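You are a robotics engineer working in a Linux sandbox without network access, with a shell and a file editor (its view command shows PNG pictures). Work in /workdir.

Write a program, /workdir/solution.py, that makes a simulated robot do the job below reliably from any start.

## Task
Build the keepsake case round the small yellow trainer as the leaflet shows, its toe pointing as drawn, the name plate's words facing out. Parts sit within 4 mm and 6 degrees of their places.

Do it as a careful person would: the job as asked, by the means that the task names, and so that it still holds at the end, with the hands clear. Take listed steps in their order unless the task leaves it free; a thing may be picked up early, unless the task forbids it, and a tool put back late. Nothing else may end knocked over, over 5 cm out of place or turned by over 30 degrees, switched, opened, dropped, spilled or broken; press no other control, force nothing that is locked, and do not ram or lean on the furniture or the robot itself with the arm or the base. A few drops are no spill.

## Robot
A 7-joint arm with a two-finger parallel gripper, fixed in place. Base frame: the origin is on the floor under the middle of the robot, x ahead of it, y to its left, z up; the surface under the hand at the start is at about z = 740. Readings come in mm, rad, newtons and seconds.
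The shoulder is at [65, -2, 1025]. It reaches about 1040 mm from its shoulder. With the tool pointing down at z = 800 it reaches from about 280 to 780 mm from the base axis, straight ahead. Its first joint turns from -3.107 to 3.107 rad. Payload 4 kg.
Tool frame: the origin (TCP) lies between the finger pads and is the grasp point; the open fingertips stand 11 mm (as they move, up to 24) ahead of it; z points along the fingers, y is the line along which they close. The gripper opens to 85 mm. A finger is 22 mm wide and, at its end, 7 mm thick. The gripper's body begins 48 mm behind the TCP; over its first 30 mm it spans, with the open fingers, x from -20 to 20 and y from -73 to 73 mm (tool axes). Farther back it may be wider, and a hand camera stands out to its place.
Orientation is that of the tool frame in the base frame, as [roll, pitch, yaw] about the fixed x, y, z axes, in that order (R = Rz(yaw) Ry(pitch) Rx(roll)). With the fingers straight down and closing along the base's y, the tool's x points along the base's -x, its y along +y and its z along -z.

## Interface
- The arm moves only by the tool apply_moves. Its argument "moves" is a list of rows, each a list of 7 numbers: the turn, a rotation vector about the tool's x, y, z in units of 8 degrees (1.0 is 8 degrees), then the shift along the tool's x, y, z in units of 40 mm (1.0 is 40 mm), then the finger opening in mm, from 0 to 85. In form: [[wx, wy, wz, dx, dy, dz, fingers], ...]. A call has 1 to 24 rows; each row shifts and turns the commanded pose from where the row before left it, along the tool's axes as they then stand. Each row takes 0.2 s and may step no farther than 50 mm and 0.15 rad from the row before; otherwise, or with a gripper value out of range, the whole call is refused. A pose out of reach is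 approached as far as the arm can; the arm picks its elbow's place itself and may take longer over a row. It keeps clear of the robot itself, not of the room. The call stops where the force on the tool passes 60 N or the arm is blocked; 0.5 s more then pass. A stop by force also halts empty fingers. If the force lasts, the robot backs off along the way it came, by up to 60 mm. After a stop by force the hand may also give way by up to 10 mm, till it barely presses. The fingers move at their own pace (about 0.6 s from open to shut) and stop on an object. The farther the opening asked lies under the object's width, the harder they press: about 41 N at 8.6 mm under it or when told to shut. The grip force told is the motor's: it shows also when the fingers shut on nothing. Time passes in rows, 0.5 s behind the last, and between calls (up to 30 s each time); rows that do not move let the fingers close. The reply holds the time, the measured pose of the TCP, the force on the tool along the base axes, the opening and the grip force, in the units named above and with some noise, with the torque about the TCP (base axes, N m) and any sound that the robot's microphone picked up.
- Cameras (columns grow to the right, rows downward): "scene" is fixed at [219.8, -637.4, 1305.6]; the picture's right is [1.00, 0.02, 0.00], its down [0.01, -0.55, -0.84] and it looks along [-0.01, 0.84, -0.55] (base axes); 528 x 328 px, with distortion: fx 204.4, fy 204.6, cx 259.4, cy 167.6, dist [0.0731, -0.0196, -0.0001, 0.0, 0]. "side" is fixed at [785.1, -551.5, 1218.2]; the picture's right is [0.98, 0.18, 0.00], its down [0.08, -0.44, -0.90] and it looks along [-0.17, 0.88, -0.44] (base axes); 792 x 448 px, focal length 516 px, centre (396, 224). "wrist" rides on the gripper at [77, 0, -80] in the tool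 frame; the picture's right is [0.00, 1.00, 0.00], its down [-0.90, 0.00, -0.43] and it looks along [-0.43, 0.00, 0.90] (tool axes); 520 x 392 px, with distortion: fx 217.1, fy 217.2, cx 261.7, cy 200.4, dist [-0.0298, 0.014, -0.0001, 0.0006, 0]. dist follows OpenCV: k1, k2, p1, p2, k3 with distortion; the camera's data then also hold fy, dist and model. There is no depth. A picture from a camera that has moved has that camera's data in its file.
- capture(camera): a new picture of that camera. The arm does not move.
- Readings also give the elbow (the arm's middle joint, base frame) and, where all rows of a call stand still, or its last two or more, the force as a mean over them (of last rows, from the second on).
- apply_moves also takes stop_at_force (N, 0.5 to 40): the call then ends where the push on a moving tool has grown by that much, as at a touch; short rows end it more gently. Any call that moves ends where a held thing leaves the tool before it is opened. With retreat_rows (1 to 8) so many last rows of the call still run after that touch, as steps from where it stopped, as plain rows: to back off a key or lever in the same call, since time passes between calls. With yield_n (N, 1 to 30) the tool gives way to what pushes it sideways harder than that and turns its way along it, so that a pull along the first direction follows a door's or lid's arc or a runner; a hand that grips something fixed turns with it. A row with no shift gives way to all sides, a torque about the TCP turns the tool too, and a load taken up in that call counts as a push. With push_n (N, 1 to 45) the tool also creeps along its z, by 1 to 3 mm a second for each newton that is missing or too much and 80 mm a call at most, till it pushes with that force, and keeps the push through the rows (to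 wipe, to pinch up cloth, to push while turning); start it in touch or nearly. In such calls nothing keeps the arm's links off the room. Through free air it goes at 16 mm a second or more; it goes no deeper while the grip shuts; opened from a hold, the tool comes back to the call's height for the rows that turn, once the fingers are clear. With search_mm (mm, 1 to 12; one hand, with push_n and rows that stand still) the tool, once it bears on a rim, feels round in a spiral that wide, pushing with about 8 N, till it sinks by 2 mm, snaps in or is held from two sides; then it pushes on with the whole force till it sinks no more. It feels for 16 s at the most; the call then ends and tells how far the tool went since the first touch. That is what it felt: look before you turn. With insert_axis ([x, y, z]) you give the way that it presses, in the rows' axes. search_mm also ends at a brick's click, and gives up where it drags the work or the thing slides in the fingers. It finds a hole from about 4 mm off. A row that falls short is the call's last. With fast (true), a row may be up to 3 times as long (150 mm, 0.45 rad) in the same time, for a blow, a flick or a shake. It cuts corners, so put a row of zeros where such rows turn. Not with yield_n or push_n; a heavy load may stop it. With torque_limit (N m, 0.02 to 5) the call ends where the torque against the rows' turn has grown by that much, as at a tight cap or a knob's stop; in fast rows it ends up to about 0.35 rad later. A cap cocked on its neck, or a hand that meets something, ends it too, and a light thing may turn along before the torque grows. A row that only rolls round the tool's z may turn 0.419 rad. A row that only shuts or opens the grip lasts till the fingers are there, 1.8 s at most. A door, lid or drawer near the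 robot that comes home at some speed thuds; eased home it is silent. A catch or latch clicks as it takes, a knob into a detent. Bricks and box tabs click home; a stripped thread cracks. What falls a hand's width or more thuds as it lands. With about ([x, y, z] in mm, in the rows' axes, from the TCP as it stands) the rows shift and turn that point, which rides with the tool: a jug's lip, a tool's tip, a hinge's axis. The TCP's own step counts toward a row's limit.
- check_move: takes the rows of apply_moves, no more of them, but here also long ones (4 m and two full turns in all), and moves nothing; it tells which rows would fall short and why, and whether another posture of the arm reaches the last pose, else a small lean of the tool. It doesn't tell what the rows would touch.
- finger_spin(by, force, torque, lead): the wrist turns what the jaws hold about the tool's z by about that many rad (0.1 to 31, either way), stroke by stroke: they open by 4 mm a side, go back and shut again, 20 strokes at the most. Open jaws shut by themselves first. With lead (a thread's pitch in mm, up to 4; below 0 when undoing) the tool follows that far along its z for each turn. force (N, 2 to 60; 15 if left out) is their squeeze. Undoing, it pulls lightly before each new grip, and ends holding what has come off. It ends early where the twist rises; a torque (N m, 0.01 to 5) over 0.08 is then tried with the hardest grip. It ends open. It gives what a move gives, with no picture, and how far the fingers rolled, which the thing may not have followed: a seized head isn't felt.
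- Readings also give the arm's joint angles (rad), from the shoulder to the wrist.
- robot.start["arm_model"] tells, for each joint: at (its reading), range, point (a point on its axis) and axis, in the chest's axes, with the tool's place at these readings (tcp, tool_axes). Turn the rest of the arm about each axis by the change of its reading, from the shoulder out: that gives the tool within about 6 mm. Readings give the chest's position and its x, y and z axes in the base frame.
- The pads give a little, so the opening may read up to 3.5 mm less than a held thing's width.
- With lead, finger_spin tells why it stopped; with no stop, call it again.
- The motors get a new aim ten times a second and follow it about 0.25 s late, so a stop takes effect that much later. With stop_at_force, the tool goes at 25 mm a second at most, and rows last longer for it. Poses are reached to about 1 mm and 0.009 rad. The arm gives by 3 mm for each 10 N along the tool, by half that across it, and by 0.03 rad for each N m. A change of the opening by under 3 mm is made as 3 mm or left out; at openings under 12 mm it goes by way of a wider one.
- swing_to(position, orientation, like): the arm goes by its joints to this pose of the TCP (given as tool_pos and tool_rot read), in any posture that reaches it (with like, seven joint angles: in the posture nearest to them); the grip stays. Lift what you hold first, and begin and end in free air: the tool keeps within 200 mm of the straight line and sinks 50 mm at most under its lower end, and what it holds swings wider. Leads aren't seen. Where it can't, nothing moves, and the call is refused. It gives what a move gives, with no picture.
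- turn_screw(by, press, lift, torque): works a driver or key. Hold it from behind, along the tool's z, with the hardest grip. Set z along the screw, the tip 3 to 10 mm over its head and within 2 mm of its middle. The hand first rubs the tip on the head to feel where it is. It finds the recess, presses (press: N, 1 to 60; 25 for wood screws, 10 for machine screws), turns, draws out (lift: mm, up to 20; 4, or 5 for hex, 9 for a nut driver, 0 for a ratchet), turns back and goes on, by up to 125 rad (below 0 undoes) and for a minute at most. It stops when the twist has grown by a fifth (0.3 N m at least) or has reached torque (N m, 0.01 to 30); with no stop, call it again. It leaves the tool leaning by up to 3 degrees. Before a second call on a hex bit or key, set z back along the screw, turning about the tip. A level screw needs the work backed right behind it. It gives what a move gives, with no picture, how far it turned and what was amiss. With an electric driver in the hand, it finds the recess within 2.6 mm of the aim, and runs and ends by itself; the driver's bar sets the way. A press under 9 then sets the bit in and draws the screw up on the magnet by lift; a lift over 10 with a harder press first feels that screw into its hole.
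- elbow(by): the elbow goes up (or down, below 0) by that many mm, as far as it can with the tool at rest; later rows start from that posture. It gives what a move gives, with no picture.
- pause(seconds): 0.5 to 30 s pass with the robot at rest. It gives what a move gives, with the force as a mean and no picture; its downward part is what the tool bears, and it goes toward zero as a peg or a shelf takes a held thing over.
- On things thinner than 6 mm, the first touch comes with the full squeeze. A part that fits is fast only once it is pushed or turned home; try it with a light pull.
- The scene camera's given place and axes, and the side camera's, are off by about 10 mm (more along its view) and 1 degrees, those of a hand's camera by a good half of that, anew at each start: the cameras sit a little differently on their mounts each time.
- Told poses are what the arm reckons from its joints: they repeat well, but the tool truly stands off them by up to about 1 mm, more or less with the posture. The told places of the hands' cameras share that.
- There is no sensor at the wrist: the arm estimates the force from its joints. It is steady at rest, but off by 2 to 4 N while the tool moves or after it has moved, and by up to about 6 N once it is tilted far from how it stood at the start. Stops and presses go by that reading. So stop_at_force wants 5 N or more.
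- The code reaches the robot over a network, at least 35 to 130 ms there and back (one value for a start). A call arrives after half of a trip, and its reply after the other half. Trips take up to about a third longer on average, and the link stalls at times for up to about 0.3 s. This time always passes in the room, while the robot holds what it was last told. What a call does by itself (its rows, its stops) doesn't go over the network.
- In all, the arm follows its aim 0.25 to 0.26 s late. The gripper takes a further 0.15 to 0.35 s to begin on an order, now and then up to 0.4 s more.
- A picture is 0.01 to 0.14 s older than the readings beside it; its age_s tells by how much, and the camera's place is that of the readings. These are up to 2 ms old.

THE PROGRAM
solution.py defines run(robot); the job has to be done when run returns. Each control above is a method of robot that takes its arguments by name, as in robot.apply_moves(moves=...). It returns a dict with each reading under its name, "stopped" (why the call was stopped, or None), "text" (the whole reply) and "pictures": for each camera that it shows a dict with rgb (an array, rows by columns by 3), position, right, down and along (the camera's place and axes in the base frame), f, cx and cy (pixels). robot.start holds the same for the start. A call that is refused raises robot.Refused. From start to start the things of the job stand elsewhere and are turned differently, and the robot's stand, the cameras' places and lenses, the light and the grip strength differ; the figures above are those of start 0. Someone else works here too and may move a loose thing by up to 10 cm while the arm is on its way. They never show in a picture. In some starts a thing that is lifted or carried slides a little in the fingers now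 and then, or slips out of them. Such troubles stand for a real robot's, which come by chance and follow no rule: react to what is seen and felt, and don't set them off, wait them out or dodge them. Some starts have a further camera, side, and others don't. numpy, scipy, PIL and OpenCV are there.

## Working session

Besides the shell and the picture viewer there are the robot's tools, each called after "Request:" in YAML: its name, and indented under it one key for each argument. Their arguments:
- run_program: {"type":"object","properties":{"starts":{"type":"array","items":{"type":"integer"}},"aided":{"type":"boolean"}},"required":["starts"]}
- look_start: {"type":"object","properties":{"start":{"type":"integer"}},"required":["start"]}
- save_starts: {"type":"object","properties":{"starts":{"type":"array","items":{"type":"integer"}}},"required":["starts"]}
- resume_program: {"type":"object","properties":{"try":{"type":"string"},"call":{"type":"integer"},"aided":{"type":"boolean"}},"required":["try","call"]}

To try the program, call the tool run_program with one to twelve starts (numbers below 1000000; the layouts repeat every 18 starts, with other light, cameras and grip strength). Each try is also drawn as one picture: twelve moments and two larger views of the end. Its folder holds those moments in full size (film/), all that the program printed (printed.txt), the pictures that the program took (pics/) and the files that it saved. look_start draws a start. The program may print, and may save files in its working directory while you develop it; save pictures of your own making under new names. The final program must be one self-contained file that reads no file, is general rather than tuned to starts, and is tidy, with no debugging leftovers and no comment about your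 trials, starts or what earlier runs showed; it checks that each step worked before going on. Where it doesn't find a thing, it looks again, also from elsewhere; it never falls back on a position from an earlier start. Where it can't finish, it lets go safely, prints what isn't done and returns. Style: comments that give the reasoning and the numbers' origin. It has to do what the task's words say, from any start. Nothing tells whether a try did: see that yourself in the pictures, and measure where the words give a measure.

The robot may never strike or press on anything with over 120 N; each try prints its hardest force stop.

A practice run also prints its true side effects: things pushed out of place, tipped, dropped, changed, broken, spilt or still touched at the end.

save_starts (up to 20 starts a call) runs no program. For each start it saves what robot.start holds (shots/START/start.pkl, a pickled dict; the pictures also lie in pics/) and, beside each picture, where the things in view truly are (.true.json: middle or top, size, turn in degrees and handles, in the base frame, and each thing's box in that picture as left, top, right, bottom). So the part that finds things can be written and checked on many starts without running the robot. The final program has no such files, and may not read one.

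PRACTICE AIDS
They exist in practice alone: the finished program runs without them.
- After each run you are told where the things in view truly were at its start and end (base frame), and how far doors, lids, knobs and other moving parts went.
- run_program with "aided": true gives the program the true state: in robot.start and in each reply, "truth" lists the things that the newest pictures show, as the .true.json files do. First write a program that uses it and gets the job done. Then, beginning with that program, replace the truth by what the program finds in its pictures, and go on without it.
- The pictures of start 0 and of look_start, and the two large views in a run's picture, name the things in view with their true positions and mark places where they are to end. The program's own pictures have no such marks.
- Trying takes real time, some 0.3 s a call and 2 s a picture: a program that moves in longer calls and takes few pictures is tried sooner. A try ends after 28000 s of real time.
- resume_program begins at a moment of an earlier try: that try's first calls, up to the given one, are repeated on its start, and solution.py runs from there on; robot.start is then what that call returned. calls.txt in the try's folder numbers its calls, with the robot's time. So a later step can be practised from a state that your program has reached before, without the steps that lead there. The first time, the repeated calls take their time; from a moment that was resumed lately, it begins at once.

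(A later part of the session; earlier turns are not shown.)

```bash
cd /workdir && cat src/f_zlost.py; cat dev/rp.py; cat dev/mk.sh dev/mkx.sh dev/mkr.sh dev/final.sh; ls dev; cat dev/tail.py
```

```text
# --------------------------------------------------------------------------- finding what has fallen

def tinted(colour, panes):
    """A colour as it shows through a number of panes, each of which pulls it towards blue-green."""
    return (-0.14, 0.06) + 0.68 ** panes * (np.array(colour) - (-0.14, 0.06))


class Clues:
    """Where a view shows colours that the known things don't account for.

    `known` are (boxes, their materials). For each material that is `wanted`, `odds` tells pixel by
    pixel how much better it fits there than what is known, as a logarithm.
    """

    def __init__(self, view, mount, cast, known, wanted):
        self.view, self.mount, self.eye = view, mount, view.eye(mount)
        rays, size = view.rays(mount)[::2, ::2], view.rgb.shape[1::-1]
        depths = {}
        for boxes, names in known + [(view.in_front, 'mixed')]:
            depth = boxes.depth(self.eye, rays.reshape(-1, 3), slack=-7 * (names == 'mixed'))
            depth = cv2.resize(depth.reshape(rays.shape[:2]), size, interpolation=cv2.INTER_NEAREST)
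            depths[names] = np.minimum(depths.get(names, np.inf), depth)
        glass = depths.pop('glass', np.inf)
        self.depth = np.min(list(depths.values()), axis=0)
        seen = np.minimum(cv2.GaussianBlur(chroma(view), (0, 0), 0.8) - cast, (1.0, 0.75))

        def around(mask):
            return cv2.dilate(mask.astype(np.uint8), np.ones((5, 5))) > 0

        def like(one, two):
            """From 0 to 1, for a range of colours. Strong ones vary more, the second ratio twice as much."""
            spread = (0.012 + 0.06 * np.linalg.norm(two)) * np.array([1, 2])
            off, way = (seen - one) / spread, (two - one) / spread + 1e-6
            return np.exp(-0.5 * ((off - np.clip(off @ way / (way @ way), 0, 1)[..., None] * way) ** 2).sum(2))

        glazed, bare = around(glass < self.depth), around(glass >= self.depth)

        def shows(name, panes=0):
            """Whether a material shows, through the known panes and `panes` more."""
            colour = np.array(MATERIALS[name])
            plain = like(tinted(colour, 0.6), tinted(colour, 1.6)) if panes else like(0.75 * colour, 1.2 * colour)
            through = like(tinted(colour, 1.5 * panes), tinted(colour, 1.4 + 1.5 * panes))
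            return np.maximum(bare * plain, glazed * through)

        zones = {name: np.any([around(depth == self.depth) for names, depth in depths.items() if name in names], axis=0)
                 for name in MATERIALS if any(name in names for names in depths)}
        usual = np.max([zone * shows(name) for name, zone in zones.items()], axis=0).clip(0.15)
        odds = [np.max([zone * shows(name, 1) for name, zone in zones.items()], axis=0) if sought == 'glass'
                else shows(sought) for sought in wanted]
        # A pane may mirror anything, so any strange colour is as likely with it as without.
        least = 0.2 if wanted == ['glass'] else 0.05
        self.odds = np.log((least + np.array(odds)) / (0.05 + usual)).astype(np.float32)
        # What the known panes mirror may hide a dark thing behind them.
        self.odds[:, glazed] = np.maximum(self.odds, 0.2 * self.odds)[:, glazed]
        # Nothing is gained on things of many colours. Glass isn't told from the blend along a rim.
        mixed = around(depths['mixed'] == self.depth)
        self.odds[:, mixed] = self.odds[:, mixed].clip(max=0)
        if wanted == ['glass']:
            self.odds[:, mixed | (sum(around(depth == self.depth) for depth in depths.values()) > 1)] = 0
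        self.odds[:, view.image.mean(2) < 14] = 0

    def softened(self, width, strict):
        """A copy in which the odds are a mean over `width` mm at the table, those below 0 scaled by `strict`."""
        clues = copy.copy(self)
        pixels = 0.4 * width * self.view.focal[0] / (self.eye[2] - TABLE)
        clues.odds = np.array([cv2.GaussianBlur(np.maximum(odds, strict * odds), (0, 0), pixels) for odds in self.odds])
        return clues

    def score(self, points, normals, kinds):
        """The odds summed over the pixels that a skin covers; a normal is as long as its patch is large."""
        sight = self.eye - points
        distance = np.linalg.norm(sight, axis=-1)
        area = np.maximum((normals * sight).sum(-1), 0) / distance ** 3
        pixels = np.round(self.view.pixels(points, self.mount)).astype(int)
        column, row = np.moveaxis(np.clip(pixels, 0, np.array(self.depth.shape[::-1]) - 1), -1, 0)
        shown = (pixels[..., 0] == column) & (pixels[..., 1] == row) & (distance < self.depth[row, column] + 2)
        return (area * shown * self.odds[kinds, row, column]).sum(-1) * self.view.focal.prod()


def skin(solids, pitch):
    """Points on the faces of boxes, about `pitch` apart, and normals as long as their share of the area."""
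    points, normals = [], []
    for middle, axes, half in zip(solids.middle, solids.axes, solids.half):
        counts = np.ceil(2 * half / pitch).astype(int)
        for way, side in itertools.product(range(3), (-1, 1)):
            ticks = [[side] if k == way else (2 * np.arange(n) + 1) / n - 1 for k, n in enumerate(counts)]
            face = np.stack(np.meshgrid(*ticks), -1).reshape(-1, 3) * half @ axes.T + middle
            points.append(face)
            normals.append(np.tile(side * axes[:, way] * 4 * half.prod() / half[way] / len(face), (len(face), 1)))
    return np.concatenate(points), np.concatenate(normals)


class Cover:
    """Rates poses of a shape by how well it covers the clues, and by whether it could lie so.

    The shape is taken as points, `fine` of them along its diagonal. While a pose is still far off,
    what speaks against it counts only by the share `strict`.
    """

    def __init__(self, shape, clues, ground, fine, strict=1.0):
        self.size = np.linalg.norm(np.ptp(shape.edges.reshape(-1, 3), axis=0))
        points, normals = skin(shape.solids, self.size / fine)
        outer = ~shape.solids.contain(points + 0.5 * normals / np.linalg.norm(normals, axis=1)[:, None])
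        self.points, self.normals = points[outer], normals[outer]
        self.kinds = shape.paint(self.points, self.normals) if shape.paint else 0
        self.clues, self.ground = [clue.softened(self.size / fine, strict) for clue in clues], ground
        # What a perfect match would score, were the odds 1.
        self.worth = np.linalg.norm(self.normals, axis=1).sum() / 4 * sum(
            (clue.view.focal[0] / (clue.eye[2] - TABLE)) ** 2 for clue in clues)

    def spots(self, poses):
        return spread_over(poses, self.points)

    def __call__(self, poses):
        spots, normals = self.spots(poses), self.normals @ poses[:, :3, :3].transpose(0, 2, 1)
        score = sum(clue.score(spots, normals, self.kinds) for clue in self.clues) / self.worth
        room = self.ground.room(spots)
        # It neither floats nor sinks in, and it rather lies low.
        return (score - 0.004 * np.maximum(room.min(1) - 2, 0) - 0.1 * np.clip(-room - 1, 0, 10).mean(1)
                - 0.001 * (spots[..., 2].mean(1) - TABLE))


class Ground:
    """The height of what is known, in cells of 2 mm round a point."""

    def __init__(self, solids, middle, radius=500):
        self.corner, self.heights = middle[:2] - radius, np.full((radius, radius), TABLE, np.float32)
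        points = skin(solids, 1.5)[0]
        np.maximum.at(self.heights, self.cells(points), points[:, 2])

    def cells(self, points):
        cells = np.clip((points[..., :2] - self.corner) / 2, 0, len(self.heights) - 1).astype(int)
        return cells[..., 0], cells[..., 1]

    def room(self, points):
        return points[..., 2] - self.heights[self.cells(points)]

    def snapped(self, shape, pose):
        """What is nearly square on level ground is exactly so; the pictures tell that to only some 6 mm."""
        flat, points = shape.squared(pose), skin(shape.solids, 8)[0]
        spots = carry(flat, points)
        room = self.room(spots[spots[:, 2] < spots[:, 2].min() + 0.3])
        flat = shift(z=-room.min()) @ flat
        return flat if np.ptp(room) < 0.5 and np.abs(carry(flat, points) - carry(pose, points)).max() < 7 else pose

    def level_spots(self, shape, way, frames, uneven):
        """Poses, turned by `way` and any yaw, in which a shape rests with room round it.

        The ground under it may be `uneven` by that much; it is then set down on the highest point.
        """
        # The table's edges aren't known, but between the things that stand on it there is table.
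        firm = cv2.fillConvexPoly(np.zeros(self.heights.shape, np.uint8), cv2.convexHull(
            np.argwhere(self.heights.T > TABLE).astype(np.int32)), 1) > 0
        firm = minimum_filter(firm, 9) & (maximum_filter(self.heights, 9) - minimum_filter(self.heights, 9) < uneven)
        start = way @ inv(shape.middle)
        start = shift(z=-shape.solids.at(start).heights[0]) @ start
        points = carry(start, skin(shape.solids, 12)[0])
        grid = [shift(x, y) for x in range(-180, 181, 36) for y in range(-180, 181, 18)]
        poses = (np.array(frames)[:, None, None] @ np.array(grid)[:, None]
                 @ [turn(z=yaw) for yaw in range(0, 360, 20)]).reshape(-1, 4, 4)
        feet = self.cells(spread_over(poses, points[points[:, 2] < 0.3]))
        poses[:, 2, 3] = self.heights[feet].max(1)
        level = np.ptp(self.heights[feet], axis=1) < uneven
        poses = poses[firm[feet].all(1) & level & (poses[:, 2, 3] < FLOOR + 2)]
        spots = spread_over(poses, points)
        beside = maximum_filter(self.heights, 21)[self.cells(spots)].max(1)
        return poses[(self.room(spots).min(1) > -0.5) & (beside < poses[:, 2, 3] + 25)] @ start


def likely_poses(shape, clues, ground, middle, radius, guesses=()):
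    """The poses, lying any way, in which a shape best covers the clues; the best comes first.

    Thousands of random poses climb uphill in ever smaller steps, and the worse ones drop out.
    """
    random = np.random.default_rng(0)
    cover = Cover(shape, clues, ground, 7, 0.3)
    places = np.r_[middle[:2], TABLE] + random.uniform((-radius, -radius, 0), (radius, radius, 150), (200000, 3))
    promise = sum(np.max([clue.score(places[:, None], (clue.eye - places)[:, None], kind)
                          for kind in range(len(clue.odds))], axis=0) for clue in cover.clues)
    poses = np.tile(np.eye(4), (4000, 1, 1))
    poses[:, :3, 3] = places[np.argsort(-promise)[:8000:2]]
    poses[:, :3, :3] = Rotation.random(len(poses), random).as_matrix()
    # Half of them start square to the table, as things mostly lie.
    poses[::2, :3, :3] = (Rotation.from_euler('z', random.uniform(0, 7, (2000, 1))).as_matrix()
                          @ SQUARE_TURNS[random.integers(24, size=2000), :3, :3])
    poses = poses @ inv(shape.middle)
    poses[:, 2, 3] -= ground.room(cover.spots(poses)).min(1).clip(0)
    for keep, rounds, fine, strict in ((800, 20, 7, 0.2), (200, 50, 10, 0.5), (40, 150, 20, 1.0)):
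        cover = Cover(shape, clues, ground, fine, strict)
        scores = cover(poses)
        poses = np.array([*poses[np.argsort(-scores)[:keep]], *guesses])
        scores, count = cover(poses), len(poses)
        for _ in range(rounds):
            # A step moves some of the freedoms, by little or much; now and then it turns the shape over.
            steps = random.normal(size=(count, 6)) * (random.random((count, 6)) < 0.5)
            steps *= random.lognormal(size=(count, 1))
            moves = np.tile(np.eye(4), (count, 1, 1))
            moves[:, :3, 3] = steps[:, :3] * cover.size / fine / 5
            moves[:, :3, :3] = Rotation.from_rotvec(steps[:, 3:] / fine).as_matrix()
            over = random.random(count) < 0.15
            moves[over] = SQUARE_TURNS[random.integers(24, size=over.sum())]
            moved = shape.turned(poses, moves)
            tried = cover(moved)
            poses[tried > scores], scores = moved[tried > scores], np.maximum(tried, scores)
    return poses[np.argsort(-scores)], cover


SQUARE_TURNS = np.array([turn(*vector) for vector in Rotation.create_group('O').as_rotvec(degrees=True)])


def best_fit(shape, poses, cover, views, mount, others):
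    """Refine the best few of `poses` by their edges, each also in the ways round that look alike."""
    starts = []
    corners = shape.solids.half[0] * list(itertools.product((-1, 1), repeat=3))
    for pose in poses:
        spots = carry(pose @ shape.middle, corners)
        apart = [np.linalg.norm(spots[:, None] - other, axis=2).min(1).max() for _, other in starts]
        if len(starts) < 4 and min(apart, default=np.inf) > 5:
            starts.append((pose, spots))
    if shape.glass:
        views = [view.keen() for view in views]

    def refined(pose, spread=(4, 4, 4, 6, 6, 6), **options):
        fit = Fit(shape.edges, shape.solids, pose, others, views, mount, pose @ shape.middle, spread, **options)
        fit.colours = cover(fit.pose[None])[0]
        return fit

    def merit(fit):
        return fit.support + 0.5 * fit.colours / max(cover(poses[:1])[0], 0.25)

    best = max((refined(pose, reaches=reaches) for pose, _ in starts
                for reaches in ((9, 6, 4, 3, 2, 1.5), (3, 3, 2, 1.5))), key=merit).pose
    twins = [way for way in SQUARE_TURNS if np.abs(np.abs(way[:3, :3]) @ corners[-1] - corners[-1]).max() < 6]
    if shape is LID:   # which looks much the same both ways up, but can't lie flat on its handle
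        twins = [way for way in twins if tilt_of(best @ way) < 90]
    # Edges that run side by side may have caught it askew, so it is also tried square to the table.
    square = [refined(shape.turned(shape.squared(best), way), (4, 4, 4, 1, 1, 1), hunt=2.5).pose for way in twins]
    return max((refined(pose) for pose in square + [shape.turned(best, way) for way in twins]), key=merit)


def by_its_grooves(pose, views, mount, others):
    """A post's pose, turned so that the two faces with dark middle stripes are its +x and +y."""
    ways, stripes = [pose @ turn(z=90 * k) for k in range(4)], []
    for way in ways:
        face, seen = carry(way, [[(9, y, z) for y in np.arange(-6.5, 7)] for z in range(-90, -14, 5)]), []
        for view in views:
            eye = carry(inv(way), view.eye(mount))
            shown = view.shows(face[:, 7], mount) & ~others.hide(view.eye(mount), face[:, 7])
            if eye[0] - 9 > max(0.6 * abs(eye[1]), 0.2 * abs(eye[2] + 50)) and shown.sum() > 4:
                light = np.log(np.median(sample(view.image, view.pixels(face[shown], mount)).sum(2), axis=0) + 20)
                seen.append(min(light[:4].max(), light[-4:].max()) - light[4:-4].min())
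        stripes.append(max(seen, default=0.5))   # a groove makes about 1, a plain face 0
    note('grooves', np.array(stripes))
    return ways[np.argmax(stripes + np.roll(stripes, -1))]
# offline replay of a final-build run from its pictures
import sys,os,glob,json,pickle,re,time
os.chdir('/tmp')
exec(''.join(open(f).read() for f in sorted(glob.glob('/workdir/src/[a-z]_*.py'))))
exec(open('/workdir/dev/mont.py').read())
np.set_printoptions(precision=2,suppress=True,linewidth=220)
QUIET=[False]
def note(tag,*a):
    if QUIET[0]: return
    out=[]
    for x in a:
        if isinstance(x,Thing): out.append(x.name)
        elif isinstance(x,Fit): out.append('{sup %.2f/%.2f n%d d %s}'%(x.support,x.weakest,len(x.hits),np.round(x.change[:6],1)))
        else: out.append('%.1f'%x if isinstance(x,float) else str(x))
    print('  v%d %s:'%(J.k-1,tag),*out)
class Fake:
    def __init__(s,k): s.start=pickle.load(open(f'/workdir/shots/{k%18}/start.pkl','rb'))
class Done(Exception): pass
def recorded(run):
    f0=Fake(0); M=told_mount(f0.start['pictures']['wrist'],Arm(f0).pose); out=[]
    for f in sorted(glob.glob(f'/workdir/runs/{run}/pics/*_wrist.json'))[1:]:
        p=json.load(open(f)); p['rgb']=cv2.imread(f[:-4]+'png')[...,::-1].copy()
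        out.append((int(os.path.basename(f)[:3]),p,told_mount(p,np.eye(4))@inv(M)))
    return out
class Replay(Job):
    def __init__(s,run,until=None):
        global J; J=s
        super().__init__(Fake(int(run.split('start')[1]))); s.R=recorded(run); s.k=0; s.V=[]; s.until=until; a=s.arm; a.reading=dict(a.reading,stopped=None); s.cur=None; s.states=[]
        def go(p): a.aim=p; a.reading.update(tool_pos=p[:3,3],tool_rot=Rotation.from_matrix(p[:3,:3]).as_euler('xyz'))
        s.go=go
        a.line=lambda *p,**k: go(p[-1]) if p else None
        def fingers_(o): a.opening=o; w=s.cur.grip.width if s.cur and s.cur.grip else 0; a.reading['finger_gap']=max(o,w)
        a.fingers=fingers_; a.rest_a_moment=lambda:None
    def travel(s,goal): s.go(goal)
    def grasp(s,part,views): s.cur=part; super().grasp(part,views)
    def seat(s,part,place,entry):
        if s.k<len(s.R) and s.R[s.k][0]-s.R[s.k-1][0]>34: raise Trouble('does not go in (replay)')
        s.go(place@inv(part.local))
    def shoot(s):
        if s.k>=len(s.R) or s.k==s.until: raise Done
        n,p,tool=s.R[s.k]; e=np.abs(six_of(inv(s.arm.aim)@tool)).max()
        if e>12:
            print('  v%d call %d: pose differs by %.0f'%(s.k,n,e))
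            if s.held: s.arm.reading['finger_gap']=0; s.checked(None)
        s.go(tool); s.k+=1; v=View(p,tool,s.arm.gap); s.V.append(v); v.n=n
        v.things={t.name:t.pose for t in s.things if t.local is not None}
        return v
    def play(s):
        to_do=list(s.parts)
        try:
            s.survey()
            while to_do: s.build_in(to_do[0]); to_do[:1]=s.disturbed()
        except (Stuck,Done) as e: print('end',repr(e))
        return s
def draw(j,v,shape,pose,half=70,out=400,col=(0,255,0)):
    z=4; m=j.mount; c=v.pixels(carry(pose,shape.solids.middle[0]),m); im=cv2.resize(v.rgb[...,::-1],None,fx=z,fy=z,interpolation=cv2.INTER_CUBIC)
    for a,b in carry(pose,shape.edges):
        for p in (v.pixels(np.linspace(a,b,max(3,int(np.linalg.norm(a-b)/3))),m)*z+z/2-.5).round().astype(int): cv2.circle(im,tuple(int(x) for x in p),1,col,-1)
    im=cv2.copyMakeBorder(im,1500,1500,1500,1500,0); x,y=np.clip(c*z+1500,z*half,3800).astype(int); return cv2.resize(im[y-z*half:y+z*half,x-z*half:x+z*half],(out,out),interpolation=cv2.INTER_AREA)
def save(j,f):
    pickle.dump(dict(mount=j.mount,cast=j.cast,things={t.name:t.pose for t in j.things},V=[(v.things,v.opening) for v in j.V]),open(f,'wb'))
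def load(run,k):
    """the replayed state at view k"""
    j=Replay(run); d=pickle.load(open(f'/tmp/{run}.pkl','rb')); j.mount,j.cast=d['mount'],d['cast']
    for (n,p,tool),(th,o) in zip(j.R,d['V']): v=View(p,tool,o); v.things=th; v.n=n; j.V.append(v)
    for t in j.things: t.put(j.V[k].things[t.name])
    j.mind_the_room(); j.k=k+1
    return j
if __name__=='__main__' and sys.argv[0].endswith('rp.py'):
    j=Replay(sys.argv[1]).play(); save(j,f'/tmp/{sys.argv[1]}.pkl')
#!/bin/bash
cd /workdir; cat src/[a-z]_*.py dev/tail.py > solution.py; python3 -m py_compile solution.py && wc -l solution.py
#!/bin/bash
cd /workdir; (cat src/[a-z]_*.py dev/tail.py dev/drop.py dev/exp_rec.py; echo "KINDS=$1"; echo "UP=${2:-0.2}") > solution.py; python3 -m py_compile solution.py && wc -l solution.py
#!/bin/bash
cd /workdir; (cat src/[a-z]_*.py dev/tail.py dev/exp_res.py dev/$1.py; echo "CASE=$2") > solution.py; python3 -m py_compile solution.py
#!/bin/bash
cd /workdir; cat src/[a-z]_*.py | grep -vE '^\s*note\(' > solution.py; python3 -m py_compile solution.py && wc -l solution.py; grep -n 'note(' solution.py; awk 'length>120{print FILENAME": "FNR": "length}' solution.py
F018.pkl
F020.pkl
F024.pkl
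Ms.pkl
Ms2.pkl
P018.pkl
P020.pkl
P024.pkl
cal0.py
cal1.py
d.py
drop.py
ed.py
exp_build.py
exp_drop.py
exp_mech.py
exp_raise.py
exp_rec.py
exp_res.py
exp_step.py
felt.py
final.sh
final_028.py
final_035.py
final_038.py
lg.sh
load5.py
lost.py
m1.pkl
mk.sh
mkr.sh
mkx.sh
mont.py
motion.py
off.py
plan.py
r.py
reg.py
resc.py
rp.py
sheet.py
shoe3d.py
shoeC.pkl
sk.py
slides.py
t.py
tail.py
top.py
vis0.py
vw.py
why.py

# ---- development tail (never in the final program)
import pickle as _pk, time as _time
np.set_printoptions(precision=2, suppress=True, linewidth=220)
_D = dict(job=None, views=[], truth={}, seen={})
_NAMES = {'base':'oak case base','rack':'pane rack','board':'case lid board','leaflet':'leaflet','back wall':'case back wall','left post':'grooved post','right post':'grooved post','trainer':'small yellow trainer','left pane':'short pane','right pane':'short pane','long pane':'long pane','name plate':'name plate','lid':'oak case lid'}
_CENTRE = {'base':(0,-10.6,-9.5),'rack':(0,0,4.5),'board':(0,0,3.5),'leaflet':(0,96,132),'back wall':(0,0,-57.5),'left post':(0,0,-57.5),'right post':(0,0,-57.5),'trainer':(-.75,-.85,36.5),'left pane':(0,0,-50),'right pane':(0,0,-50),'long pane':(0,0,-50),'name plate':(0,0,-15),'lid':(0,0,-18)}
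_LOG=open('log.txt','w')
def _log(*a): print(*a,file=_LOG,flush=True)
def _err(thing, pose):
    L=[t for t in _D.get('last_truth') or [] if t['name']==_NAMES[thing.name]]
    if not L: return ''
    c=carry(pose,_CENTRE[thing.name]); t=min(L,key=lambda t:np.linalg.norm(c-t['centre']))
    e=(t['centre']-c)@pose[:3,:3]; per=90 if 'post' in thing.name or thing.name in('rack','board') else 180
    return ' TRUE-EST[%.1f %.1f %.1f yaw %.1f tilt %s]'%(*e,(t['yaw']-yaw_of(pose)+per/2)%per-per/2,t['tilt'])
def note(tag,*a):
    job=_D['job']; out=[]; thing=None
    for x in a:
        if isinstance(x,Thing): thing=x; out.append(x.name)
        elif isinstance(x,Fit): out.append('{sup %.2f/%.2f n%d d %s ±%s%s}'%(x.support,x.weakest,len(x.hits),np.round(x.change[:6],1),np.round(x.doubt[:6],1),_err(thing,x.pose) if thing and tag!='gripped' or thing and x is a[-1] else ''))
        elif isinstance(x,float): out.append('%.1f'%x)
        else: out.append(str(x))
    if thing is not None and tag in('in hand','gripped','hover'): out.append('believed'+_err(thing,thing.pose))
    if tag in('SLID','slipped'): _print(tag,out[0])
    _log('%6.1f v%d %s:'%(job.arm.reading.get('clock',0),len(_D['views'])-1,tag),*out)
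class _Spy:
    def __init__(s,r): s._r=r; s.start=r.start; s.Refused=r.Refused
    def __getattr__(s,n):
        f=getattr(s._r,n)
        def call(**k):
            r=f(**k)
            if r.get('stopped') or r.get('sound'): _log('   [%s] %.1f stopped=%s sound=%s F=%s gap=%s'%(n,r.get('clock',0),r.get('stopped'),r.get('sound'),r.get('wrist_force'),r.get('finger_gap')))
            if n=='capture':
                _D['last_truth']=r.get('truth'); _D['pic']=r['pictures']
                job=_D['job']; held=job.held
                _D['views'].append(dict(pic=r['pictures'],tool=job.arm.pose,gap=job.arm.gap,truth=r.get('truth'),mount=job.mount,held=held and (held.name,held.local),things={t.name:t.pose for t in job.things if t.local is not None},clock=job.arm.reading.get('clock')))
                for t in r.get('truth') or []:
                    L=_D['seen'].setdefault(t['name'],[])
                    if not any(np.linalg.norm(np.subtract(t['centre'],u['centre']))<3 for u in L):
                        if len(L)>=(2 if t['name'] in('grooved post','short pane') else 1) and not(held and _NAMES[held.name]==t['name']): _log('   TRUTH NEW',t['name'],t['centre'],t['yaw'],t['tilt'],'was',L[-1]['centre'],L[-1]['yaw'])
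                        L.append(t)
            return r
        return call
import builtins; _print=builtins.print
def print(*a,file=None,**k):
    _print(*a,file=_LOG,flush=True)
    if file is None: _print(*a)
_init=Bench.__init__
def _init2(self,robot): _D['job']=self; _init(self,robot)
Bench.__init__=_init2
_run=run
def run(robot):
    t=_time.process_time()
    try: _run(_Spy(robot))
    finally:
        print('cpu %.0f'%(_time.process_time()-t)); _pk.dump(_D['views'],open('views.pkl','wb'))
```

```bash
cd /workdir; cat dev/slides.py; cat dev/drop.py; cat dev/exp_rec.py; cat dev/exp_res.py; cat dev/exp_build.py
```

```text
exec(open('/workdir/dev/vw.py').read())
for run in sys.argv[1:]:
    run=os.path.basename(run); V=views(run); g=None
    for k,t,r in lines(run):
        if t not in('gripped','hover'): continue
        name=V[k].d['held'][0]; e=terr(V[k],name,V[k].d['things'][name])
        if t=='gripped': g=e; continue
        d=e-g
        if np.abs(d[:3]).max()>1.9 or abs(d[3])>1.5 or abs(d[4])>1: print(run,k,name,'change',d.round(1),'|',re.search(r'\[.*?\]',r)[0])

# ---- practice only: emulate a slip by opening the fingers on the way
_rng=None; _armed={}
_swing=Arm.swing
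def _swing2(self,pose,joints,halvings=3):
    job=_D['job']; held=job.held
    if held is None or not _armed.get(held.name): return _swing(self,pose,joints,halvings)
    f=_armed[held.name].pop(0); f=f*f*(3-2*f); q0=np.array(self.reading['joint angles'])
    n=int(np.linalg.norm((pose-self.aim)[:3,3])/25)+int(np.abs(joints-q0).max()/.14)+2
    c0=self.aim[:3,3]-self.forward(q0)[0][:3,3]; c1=pose[:3,3]-self.forward(joints)[0][:3,3]
    P=[shift(*(c0*(1-t)+c1*t))@self.forward(q0+(joints-q0)*t)[0] for t in np.linspace(0,1,n+1)[1:]]
    k=max(0,min(int(f*n)-2,n-2))
    if k: self.line(*P[:k],speed=200)
    self.opening=held.grip.width+14; self.line(*P[k:k+4],speed=150)
    print('DROP',held.name,round(f,2)); self.reading=dict(self.reading,stopped='the held thing left the tool')
    self.aim=self.pose
    return self.reading['stopped']
Arm.swing=_swing2
_travel=Bench.travel
def _travel2(self,goal):
    held=self.held
    if held and _armed.get(held.name) and _armed[held.name][0]<0:
        f=-_armed[held.name].pop(0); arm=self.arm; P=self.column(arm.aim,self.load(),self.safe+10); k=max(1,int(f*(len(P)-1)))
        arm.line(*P[1:k+1]); arm.opening=held.grip.width+14; arm.line(shift(z=20)@arm.aim); arm.rest_a_moment()
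        print('DROP',held.name,-round(f,2)); self.checked('the held thing left the tool')
    return _travel(self,goal)
Bench.travel=_travel2

def _run(robot):
    job=Job(robot); job.survey()
    rng=np.random.default_rng(int(abs(robot.start['tool_pos'][0]*1000)))
    names=KINDS[rng.integers(len(KINDS))]
    for name in names: _armed[name]=[min(1,rng.uniform(.1,1.2)) if rng.random()>UP else -rng.uniform(.2,1)]
    last=max(k for k,p in enumerate(job.parts) if p.name in names)
    to_do=list(job.parts[:last+1])
    while to_do:
        part=to_do[0]
        try:
            job.build_in(part)
            if part.name in names: print('IN',part.name)
            to_do[:1]=job.disturbed()
        except Stuck as t:
            print('STUCK',part.name,t); job.stand_clear(); to_do.pop(0); part.lost_at=None
            if job.held or part.shape is WALL: return
    job.stand_clear()

# ---- practice only: go on from a moment of an earlier try
def _rebuild(robot,run,view,name):
    V=_pk.load(open(f'/workdir/runs/{run}/views.pkl','rb')); k=int(run.split('start')[1])
    robot.start=_pk.load(open(f'/workdir/shots/{k%18}/start.pkl','rb'))
    job=Job(robot); T=V[view]['things']; job.mount=V[view]['mount']
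    job.arm.rest_a_moment(); job.arm.aim=job.arm.pose; job.arm.opening=max(job.arm.gap,20)
    job.cast=table_chroma([View(v['pic']['wrist'],v['tool'],v['gap']) for v in V[:4]])
    for t in job.things: t.put(T[t.name])
    for p in job.parts:
        if p.name==name: part=p; p.astray=p.doubtful=True; p.taken_from=(p.holder.pose@p.home,p.holder) if p.holder else (p.pose,None)
        elif any(np.abs(job.base.pose@q-p.pose).max()<3 for q in p.places): p.put(p.pose,job.base); p.place=p.places[0]
        elif p.holder and np.abs(p.holder.pose@p.home-p.pose).max()<5: p.put(p.pose,p.holder)
    if hasattr(job,'mind_the_room'): job.mind_the_room()
    return job,part
def _truth(job,part,tag=''):
    job.shoot(); c=(part.pose@part.shape.middle)[:3,3]
    L=sorted([t for t in _D['last_truth'] if t['name']==_NAMES[part.name]],key=lambda t:np.linalg.norm(t['centre']-c))
    print(tag,[(t['centre'],t['yaw'],t['tilt']) for t in L[:1]],'F',job.arm.force,'gap',job.arm.gap)
def _run(robot):
    job,part=_rebuild(robot,*CASE)
    try: job.build_in(part); print('built in')
    except Stuck as t: print('Stuck',t)
    job.stand_clear()
```

```bash
cd /workdir && for d in runs/03[4-8]_*; do echo "== $d: $(grep -v '^$' $d/printed.txt | cut -c1-150 | head -12 | tr '\n' '|')"; done
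```

```text
== runs/034_start100: The case is built.|cpu 51|
== runs/034_start101: The case is built.|cpu 46|
== runs/034_start102: slipped left post|Trouble with the left post: the left post slipped out of the fingers.|SLID lid|The case is built.|cpu 73|
== runs/034_start103: The case is built.|cpu 48|
== runs/034_start104: The case is built.|cpu 47|
== runs/034_start105: slipped left post|Trouble with the left post: the left post slipped out of the fingers.|slipped lid|Trouble with the lid: the lid slipped out of the fingers.|Trouble with the lid: no grip on the lid will do for its place.|Trouble with the lid: no grip on the lid will do for its place.|Trouble with the lid: no grip on the lid will do for its place.|Trouble with the lid: no grip on the lid will do for its place.|Trouble with the lid: no grip on the lid will do for its place.|Trouble with the lid: no grip on the lid will do for its place.|Stopped: the lid could not be put in. Not in place: lid.|cpu 675|
== runs/034_start106: slipped left post|Trouble with the left post: the left post slipped out of the fingers.|Trouble with the left post: the arm was stopped on its way (it found no way there; nothing moved).|slipped long pane|Trouble with the long pane: the long pane slipped out of the fingers.|SLID lid|The case is built.|cpu 123|
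== runs/034_start107: The case is built.|cpu 48|
== runs/034_start108: SLID lid|The case is built.|cpu 48|
== runs/034_start109: slipped back wall|Trouble with the back wall: the back wall slipped out of the fingers.|The case is built.|cpu 78|
== runs/034_start110: The case is built.|cpu 53|
== runs/034_start111: slipped back wall|Trouble with the back wall: the back wall slipped out of the fingers.|slipped left post|Trouble with the left post: the left post slipped out of the fingers.|Stopped: no grip on the left post is both within reach and clear. Not in place: left post, right post, trainer, left pane, right pane, long pane, name|cpu 108|
== runs/035_start105: SLID lid|The case is built.|cpu 44|
== runs/035_start111: Trouble with the right pane: the right pane does not go in.|The case is built.|cpu 48|
== runs/036_start111: Stuck the left post is not to be found|cpu 83|
== runs/037_start111: built in|cpu 58|
== runs/038_start120: The case is built.|
== runs/038_start121: The case is built.|
== runs/038_start122: The case is built.|
== runs/038_start123: The case is built.|
== runs/038_start124: Trouble with the trainer: the trainer is not seen in its place.|Trouble with the trainer: the trainer is no longer where it was seen.|Trouble with the trainer: the trainer is no longer where it was seen.|Stopped: the trainer is not to be found. Not in place: trainer, left pane, right pane, long pane, name plate, lid.|
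== runs/038_start125: Trouble with the long pane: the long pane slipped out of the fingers.|Trouble with the long pane: the long pane does not go in.|Trouble with the long pane: the arm was stopped on its way (stopped in row 8: the force on the tool changed by as much as was asked; the commanded pos|Trouble with the long pane: the long pane slipped out of the fingers.|Trouble with the long pane: the long pane slipped out of the fingers.|Stopped: no grip on the long pane is both within reach and clear. Not in place: long pane, name plate, lid.|
== runs/038_start126: The case is built.|
== runs/038_start127: Trouble with the trainer: the trainer slipped out of the fingers.|Stopped: the trainer is not to be found. Not in place: trainer, left pane, right pane, long pane, name plate, lid.|
== runs/038_start128: The case is built.|
== runs/038_start129: Trouble with the right pane: the right pane does not go in.|Trouble with the right pane: the right pane does not go in.|Trouble with the right pane: the right pane slipped out of the fingers.|Trouble with the right pane: the right pane is no longer where it was seen.|Stopped: the right pane is not to be found. Not in place: right pane, long pane, name plate, lid.|
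== runs/038_start130: The case is built.|
== runs/038_start131: Trouble with the right post: the right post slipped out of the fingers.|The case is built.|
```

```bash
cd /workdir && ls runs | sed 's/_start/ /' | awk '{a[$1]=a[$1]" "$2} END{for(k in a) print k":"a[k]}' | sort; ls runs/038_start125; sed -n 1,5p runs/038_start125/calls.txt; grep -n -i -E "left the tool|slid|thud" runs/038_start125/calls.txt | cut -c1-260 | head -20
```

```text
002: 1
003: 1
004: 1
005: 1
006: 1
007: 1
008: 1
009: 11 13 2 5 8 9
010: 1
011: 1
012: 1
013: 0 10 11 12 2 3 4 5 6 7 8 9
014: 18 20 21 22 25 26 28 31 32 33 34 35
015: 2 20 21 22 25 26 28 31 32 33 34 35
016: 36 37 38 39 40 41 42 43 44 45 46 47
017: 1 12 18 22 5 9
018: 1 10 11 13 20 22 5 6
019: 11
020: 1 10 11 13 20 6
021: 1 10 13 5
022: 48 49 50 51 52 53 54 55 56 57 58 59
023: 50 54 55 58 60 61 62 63 64 65 66 67
024: 68 69 70 71 72 73 74 75 76 77 78 79
025: 1 10 12 13 20 25 5 9
026: 12
027: 1 11 13 22 26 3 5 9
028: 80 83 85 91
029: 91
030: 91
031: 91
032: 5
033: 5
034: 100 101 102 103 104 105 106 107 108 109 110 111
035: 105 111
036: 111
037: 111
038: 120 121 122 123 124 125 126 127 128 129 130 131
calls.txt
film
film.png
pics
printed.txt
solution.py
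1 8.8 s swing_to
2 10.0 s pause
3 10.1 s capture
4 12.1 s swing_to
5 13.3 s pause
```

```bash
cd /workdir && for d in runs/01[2-7]_* runs/02[1-3]_* runs/02[5-9]_* runs/03[0-3]_*; do s=$(grep -E -i "slipped out|SLID|DROP|does not go|Stopped|Stuck" $d/printed.txt 2>/dev/null| cut -c1-70 | sed 's/Trouble with the [a-z ]*: the//' | head -6 | tr '\n' '|'); [ -n "$s" ] && echo "$d: $s"; done | cut -c1-260
```

```text
runs/012_start1:    [apply_moves] 171.8 stopped=stopped in row 5: the force on the tool|
runs/013_start10:    [apply_moves] 151.9 stopped=stopped in row 4: the held thing left t|left post: the left post slipped out of the fingers|
runs/013_start2:    [apply_moves] 174.3 stopped=stopped in row 7: the force on the tool|   [apply_moves] 178.2 stopped=stopped in row 6: the force on the tool|   [apply_moves] 203.2 stopped=stopped in row 7: the force on the tool|   [apply_moves] 207.4 stopped
runs/013_start9:    [apply_moves] 630.6 stopped=stopped in row 4: the force on the tool|   [apply_moves] 644.0 stopped=stopped in row 4: the force on the tool|   [apply_moves] 650.9 stopped=stopped in row 4: the force on the tool|
runs/014_start18: SLID back wall [ 4.83  0.    0.44 -0.    0.7  -0.  ]|
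runs/014_start20: Stopped: the right post could not be put in. Not in place: right post,|
runs/014_start21: SLID back wall [ 0.42  0.    3.93  0.   -0.3  -0.  ]|SLID name plate [ 3.6   0.   -1.16 -0.    2.18  0.  ]| name plate does not go in.|SLID name plate [ 4.41  0.   -2.24  0.    3.81 -0.  ]|Stopped: the name plate could not be put in. Not in p
runs/014_start22: SLID left post [-0.78  0.    2.58 -0.    0.64 -0.  ]| right post slipped out of the fingers|Stopped: the right post could not be put in. Not in place: right post,|
runs/014_start25: SLID left post [-0.03 -0.    0.88  0.    1.72  0.  ]| left post does not go in.|SLID left post [ 0.38 -0.   -0.3   0.   -6.29  0.  ]|SLID name plate [ 8.36 -0.   -8.09  0.    9.78 -0.  ]|Stopped: the lid could not be put in. Not in place: lid
runs/014_start26: SLID left post [ 0.62  0.    3.96 -0.   -1.06 -0.  ]|SLID name plate [ 4.03 -0.   -5.43  0.    9.51  0.  ]| name plate does not go in.|SLID name plate [ 1.95 -0.    1.98 -0.   10.32  0.  ]| name plate does not go in.|Stopped: the name plate c
runs/014_start28: Stopped: the left pane could not be put in. Not in place: left pane, r|
runs/014_start31: SLID back wall [-1.02 -0.    6.52 -0.    0.08  0.  ]| right pane slipped out of the fingers|Stopped: the right pane could not be put in. Not in place: right pane,|
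runs/014_start32: Stopped: the left post could not be put in. Not in place: left post, r|
runs/014_start33: Stopped: the lid could not be put in. Not in place: lid.|
runs/014_start34: SLID right post [-0.14 -0.    2.58  0.    0.82  0.  ]| name plate slipped out of the fingers|SLID name plate [ 2.34 -0.   -1.86  0.    6.25 -0.  ]| name plate does not go in.|Stopped: the name plate could not be put in. Not in place: name pla
runs/014_start35: Stopped: the left pane could not be put in. Not in place: left pane, r|
runs/015_start2:  name plate slipped out of the fingers|Stopped: the name plate could not be put in. Not in place: name plate,|
runs/015_start21:  left post slipped out of the fingers.| long pane slipped out of the fingers.| lid does not go in.|
runs/015_start31:  left pane slipped out of the fingers.|
runs/015_start34:  back wall does not go in.|
runs/016_start36:  right post slipped out of the fingers|Stopped: the right post could not be put in. Not in place: right post,|
runs/016_start38:  back wall slipped out of the fingers.|
runs/016_start40:  arm was stopped on its way (stopped i| arm was stopped on its way (stopped i| arm was stopped on its way (stopped i| arm was stopped on its way (stopped i| arm was stopped on its way (stopped i| arm was stopped on its way (stopped i|
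runs/016_start41:  lid does not go in.|SLID lid [-0.77 -0.    2.15  0.   -0.01  0.  ]|
runs/016_start43:  back wall slipped out of the fingers.|Stopped: the back wall could not be put in. Not in place: back wall, l|
runs/016_start45:  back wall slipped out of the fingers.|Stopped: the back wall could not be put in. Not in place: back wall, l|
runs/016_start46:  right post slipped out of the fingers|Stopped: the right post could not be put in. Not in place: right post,|
runs/017_start1: DROP left pane 0.66|DROP right pane 0.49|DROP long pane 0.71|DROP name plate 0.52|
runs/017_start12: DROP left pane 0.96|DROP right pane 0.43|DROP long pane 0.7|DROP name plate 0.79|
runs/017_start18: DROP left pane 0.83|DROP right pane 0.76|    job.hover(part); print('no drop?')|    raise Trouble(f'the {held.name} slipped out of the fingers')|<run_path>.Trouble: the right pane slipped out of the fingers|
runs/017_start22:  right post slipped out of the fingers|DROP left pane 0.99|DROP right pane 0.71|    job.hover(part); print('no drop?')|    raise Trouble(f'the {held.name} slipped out of the fingers')|<run_path>.Trouble: the right pane slipped out of the fing
runs/017_start5: DROP left pane 0.41|DROP right pane 0.97|    job.hover(part); print('no drop?')|    raise Trouble(f'the {held.name} slipped out of the fingers')|<run_path>.Trouble: the right pane slipped out of the fingers|
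runs/021_start1: DROP back wall 0.92| back wall slipped out of the fingers.|DROP left post 0.22| left post slipped out of the fingers.|DROP right post 0.75| right post slipped out of the fingers|
runs/021_start10: DROP back wall -0.99| back wall slipped out of the fingers.|DROP left post -0.96| left post slipped out of the fingers.| left post slipped out of the fingers.|DROP right post 0.97|
runs/021_start13: DROP back wall 1.0| back wall slipped out of the fingers.| back wall slipped out of the fingers.|STUCK back wall the back wall could not be put in|
runs/021_start5: DROP back wall -0.61| back wall slipped out of the fingers.|DROP left post 0.04| left post slipped out of the fingers.|DROP right post 0.45| right post slipped out of the fingers|
runs/022_start48:  back wall slipped out of the fingers.|
runs/022_start50:  arm was stopped on its way (the arm wa|Stopped: the left pane is not to be found. Not in place: left pane, ri|
runs/022_start53:  lid does not go in.|SLID lid|
runs/022_start54:  left pane does not go in.| left pane does not go in.|Stopped: the left pane is not to be found. Not in place: left pane, ri|
runs/022_start55: Stopped: the trainer is not to be found. Not in place: trainer, left p|
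runs/022_start58: Stopped: the right pane could not be put in. Not in place: right pane,|
runs/023_start50: SLID lid|
runs/023_start55: SLID lid|
runs/023_start58:  right pane does not go in.| lid slipped out of the fingers.|
runs/023_start60:  left pane slipped out of the fingers.|Stopped: no grip on the left pane is both within reach and clear. Not |
runs/023_start62:  long pane slipped out of the fingers.| name plate slipped out of the fingers|
runs/023_start65: SLID lid|
runs/025_start1: DROP left pane 0.92| left pane slipped out of the fingers.| arm was stopped on its way (stopped in| arm was stopped on its way (stopped in| arm was stopped on its way (stopped in| arm was stopped on its way (stopped in|
runs/025_start10: DROP left pane 1| left pane slipped out of the fingers.|DROP right pane -0.96| right pane slipped out of the fingers|DROP long pane 0.97| long pane slipped out of the fingers.|
runs/025_start12: DROP left pane 0.67| left pane slipped out of the fingers.|STUCK left pane the left pane is not to be found|DROP right pane -0.74| right pane slipped out of the fingers|DROP long pane 0.64|
runs/025_start13: DROP left pane 1.0| left pane slipped out of the fingers.|DROP right pane 0.27| right pane slipped out of the fingers|STUCK right pane the right pane could not be put in|DROP long pane 0.97|
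runs/025_start20: DROP left pane 0.81| left pane slipped out of the fingers.|DROP right pane 1| right pane slipped out of the fingers|STUCK right pane no grip on the right pane is both within reach and cl|DROP long pane -0.91|
runs/025_start25: DROP left pane 0.71| left pane slipped out of the fingers.|STUCK left pane no grip on the left pane is both within reach and clea|DROP right pane 1| right pane slipped out of the fingers|DROP long pane 0.98|
runs/025_start5: DROP left pane -0.61| left pane slipped out of the fingers.|DROP right pane 0.04| right pane slipped out of the fingers|DROP long pane 0.45| long pane slipped out of the fingers.|
runs/025_start9: DROP left pane 0.85| left pane slipped out of the fingers.| arm was stopped on its way (stopped in| arm was stopped on its way (stopped in| arm was stopped on its way (stopped in| arm was stopped on its way (stopped in|
runs/027_start1: DROP back wall 0.92| back wall slipped out of the fingers.| arm was stopped on its way (it found n| arm was stopped on its way (it found n| arm was stopped on its way (it found n| arm was stopped on its way (it found n|
runs/027_start11: DROP back wall -0.8| back wall slipped out of the fingers.| arm was stopped on its way (it found n| arm was stopped on its way (it found n| arm was stopped on its way (it found n| arm was stopped on its way (it found n|
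runs/027_start13: DROP back wall 1.0| back wall slipped out of the fingers.| back wall slipped out of the fingers.| back wall slipped out of the fingers.|STUCK back wall the back wall could not be put in|
runs/027_start22: DROP back wall 0.12| back wall slipped out of the fingers.|STUCK back wall the back wall is not to be found|
runs/027_start26: DROP back wall -0.21| back wall slipped out of the fingers.|DROP left post 0.95| left post slipped out of the fingers.|STUCK left post the left post is not to be found|DROP right post 0.62|
runs/027_start3: DROP back wall 0.72| back wall slipped out of the fingers.|DROP left post 0.11| left post slipped out of the fingers.|STUCK left post no grip on the left post is both within reach and clea|DROP right post -0.48|
runs/027_start5: DROP back wall 0.73| back wall slipped out of the fingers.| arm was stopped on its way (it found n| arm was stopped on its way (it found n| arm was stopped on its way (it found n| arm was stopped on its way (it found n|
runs/027_start9: DROP back wall 0.85| back wall slipped out of the fingers.|DROP left post -0.26| left post slipped out of the fingers.|DROP right post -0.82| right post slipped out of the fingers|
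runs/028_start83:  right post slipped out of the fingers|
runs/028_start91: Looking again: the arm was stopped on its way (it found no way there; | name plate does not go in.| name plate does not go in.| name plate does not go in.| name plate does not go in.| name plate slipped out of the fingers|
runs/029_start91: Looking again: the arm was stopped on its way (it found no way there; |Looking again: the arm was stopped on its way (it found no way there; |Stopped: the kit is not found. Not in place: back wall, left post, rig|
```

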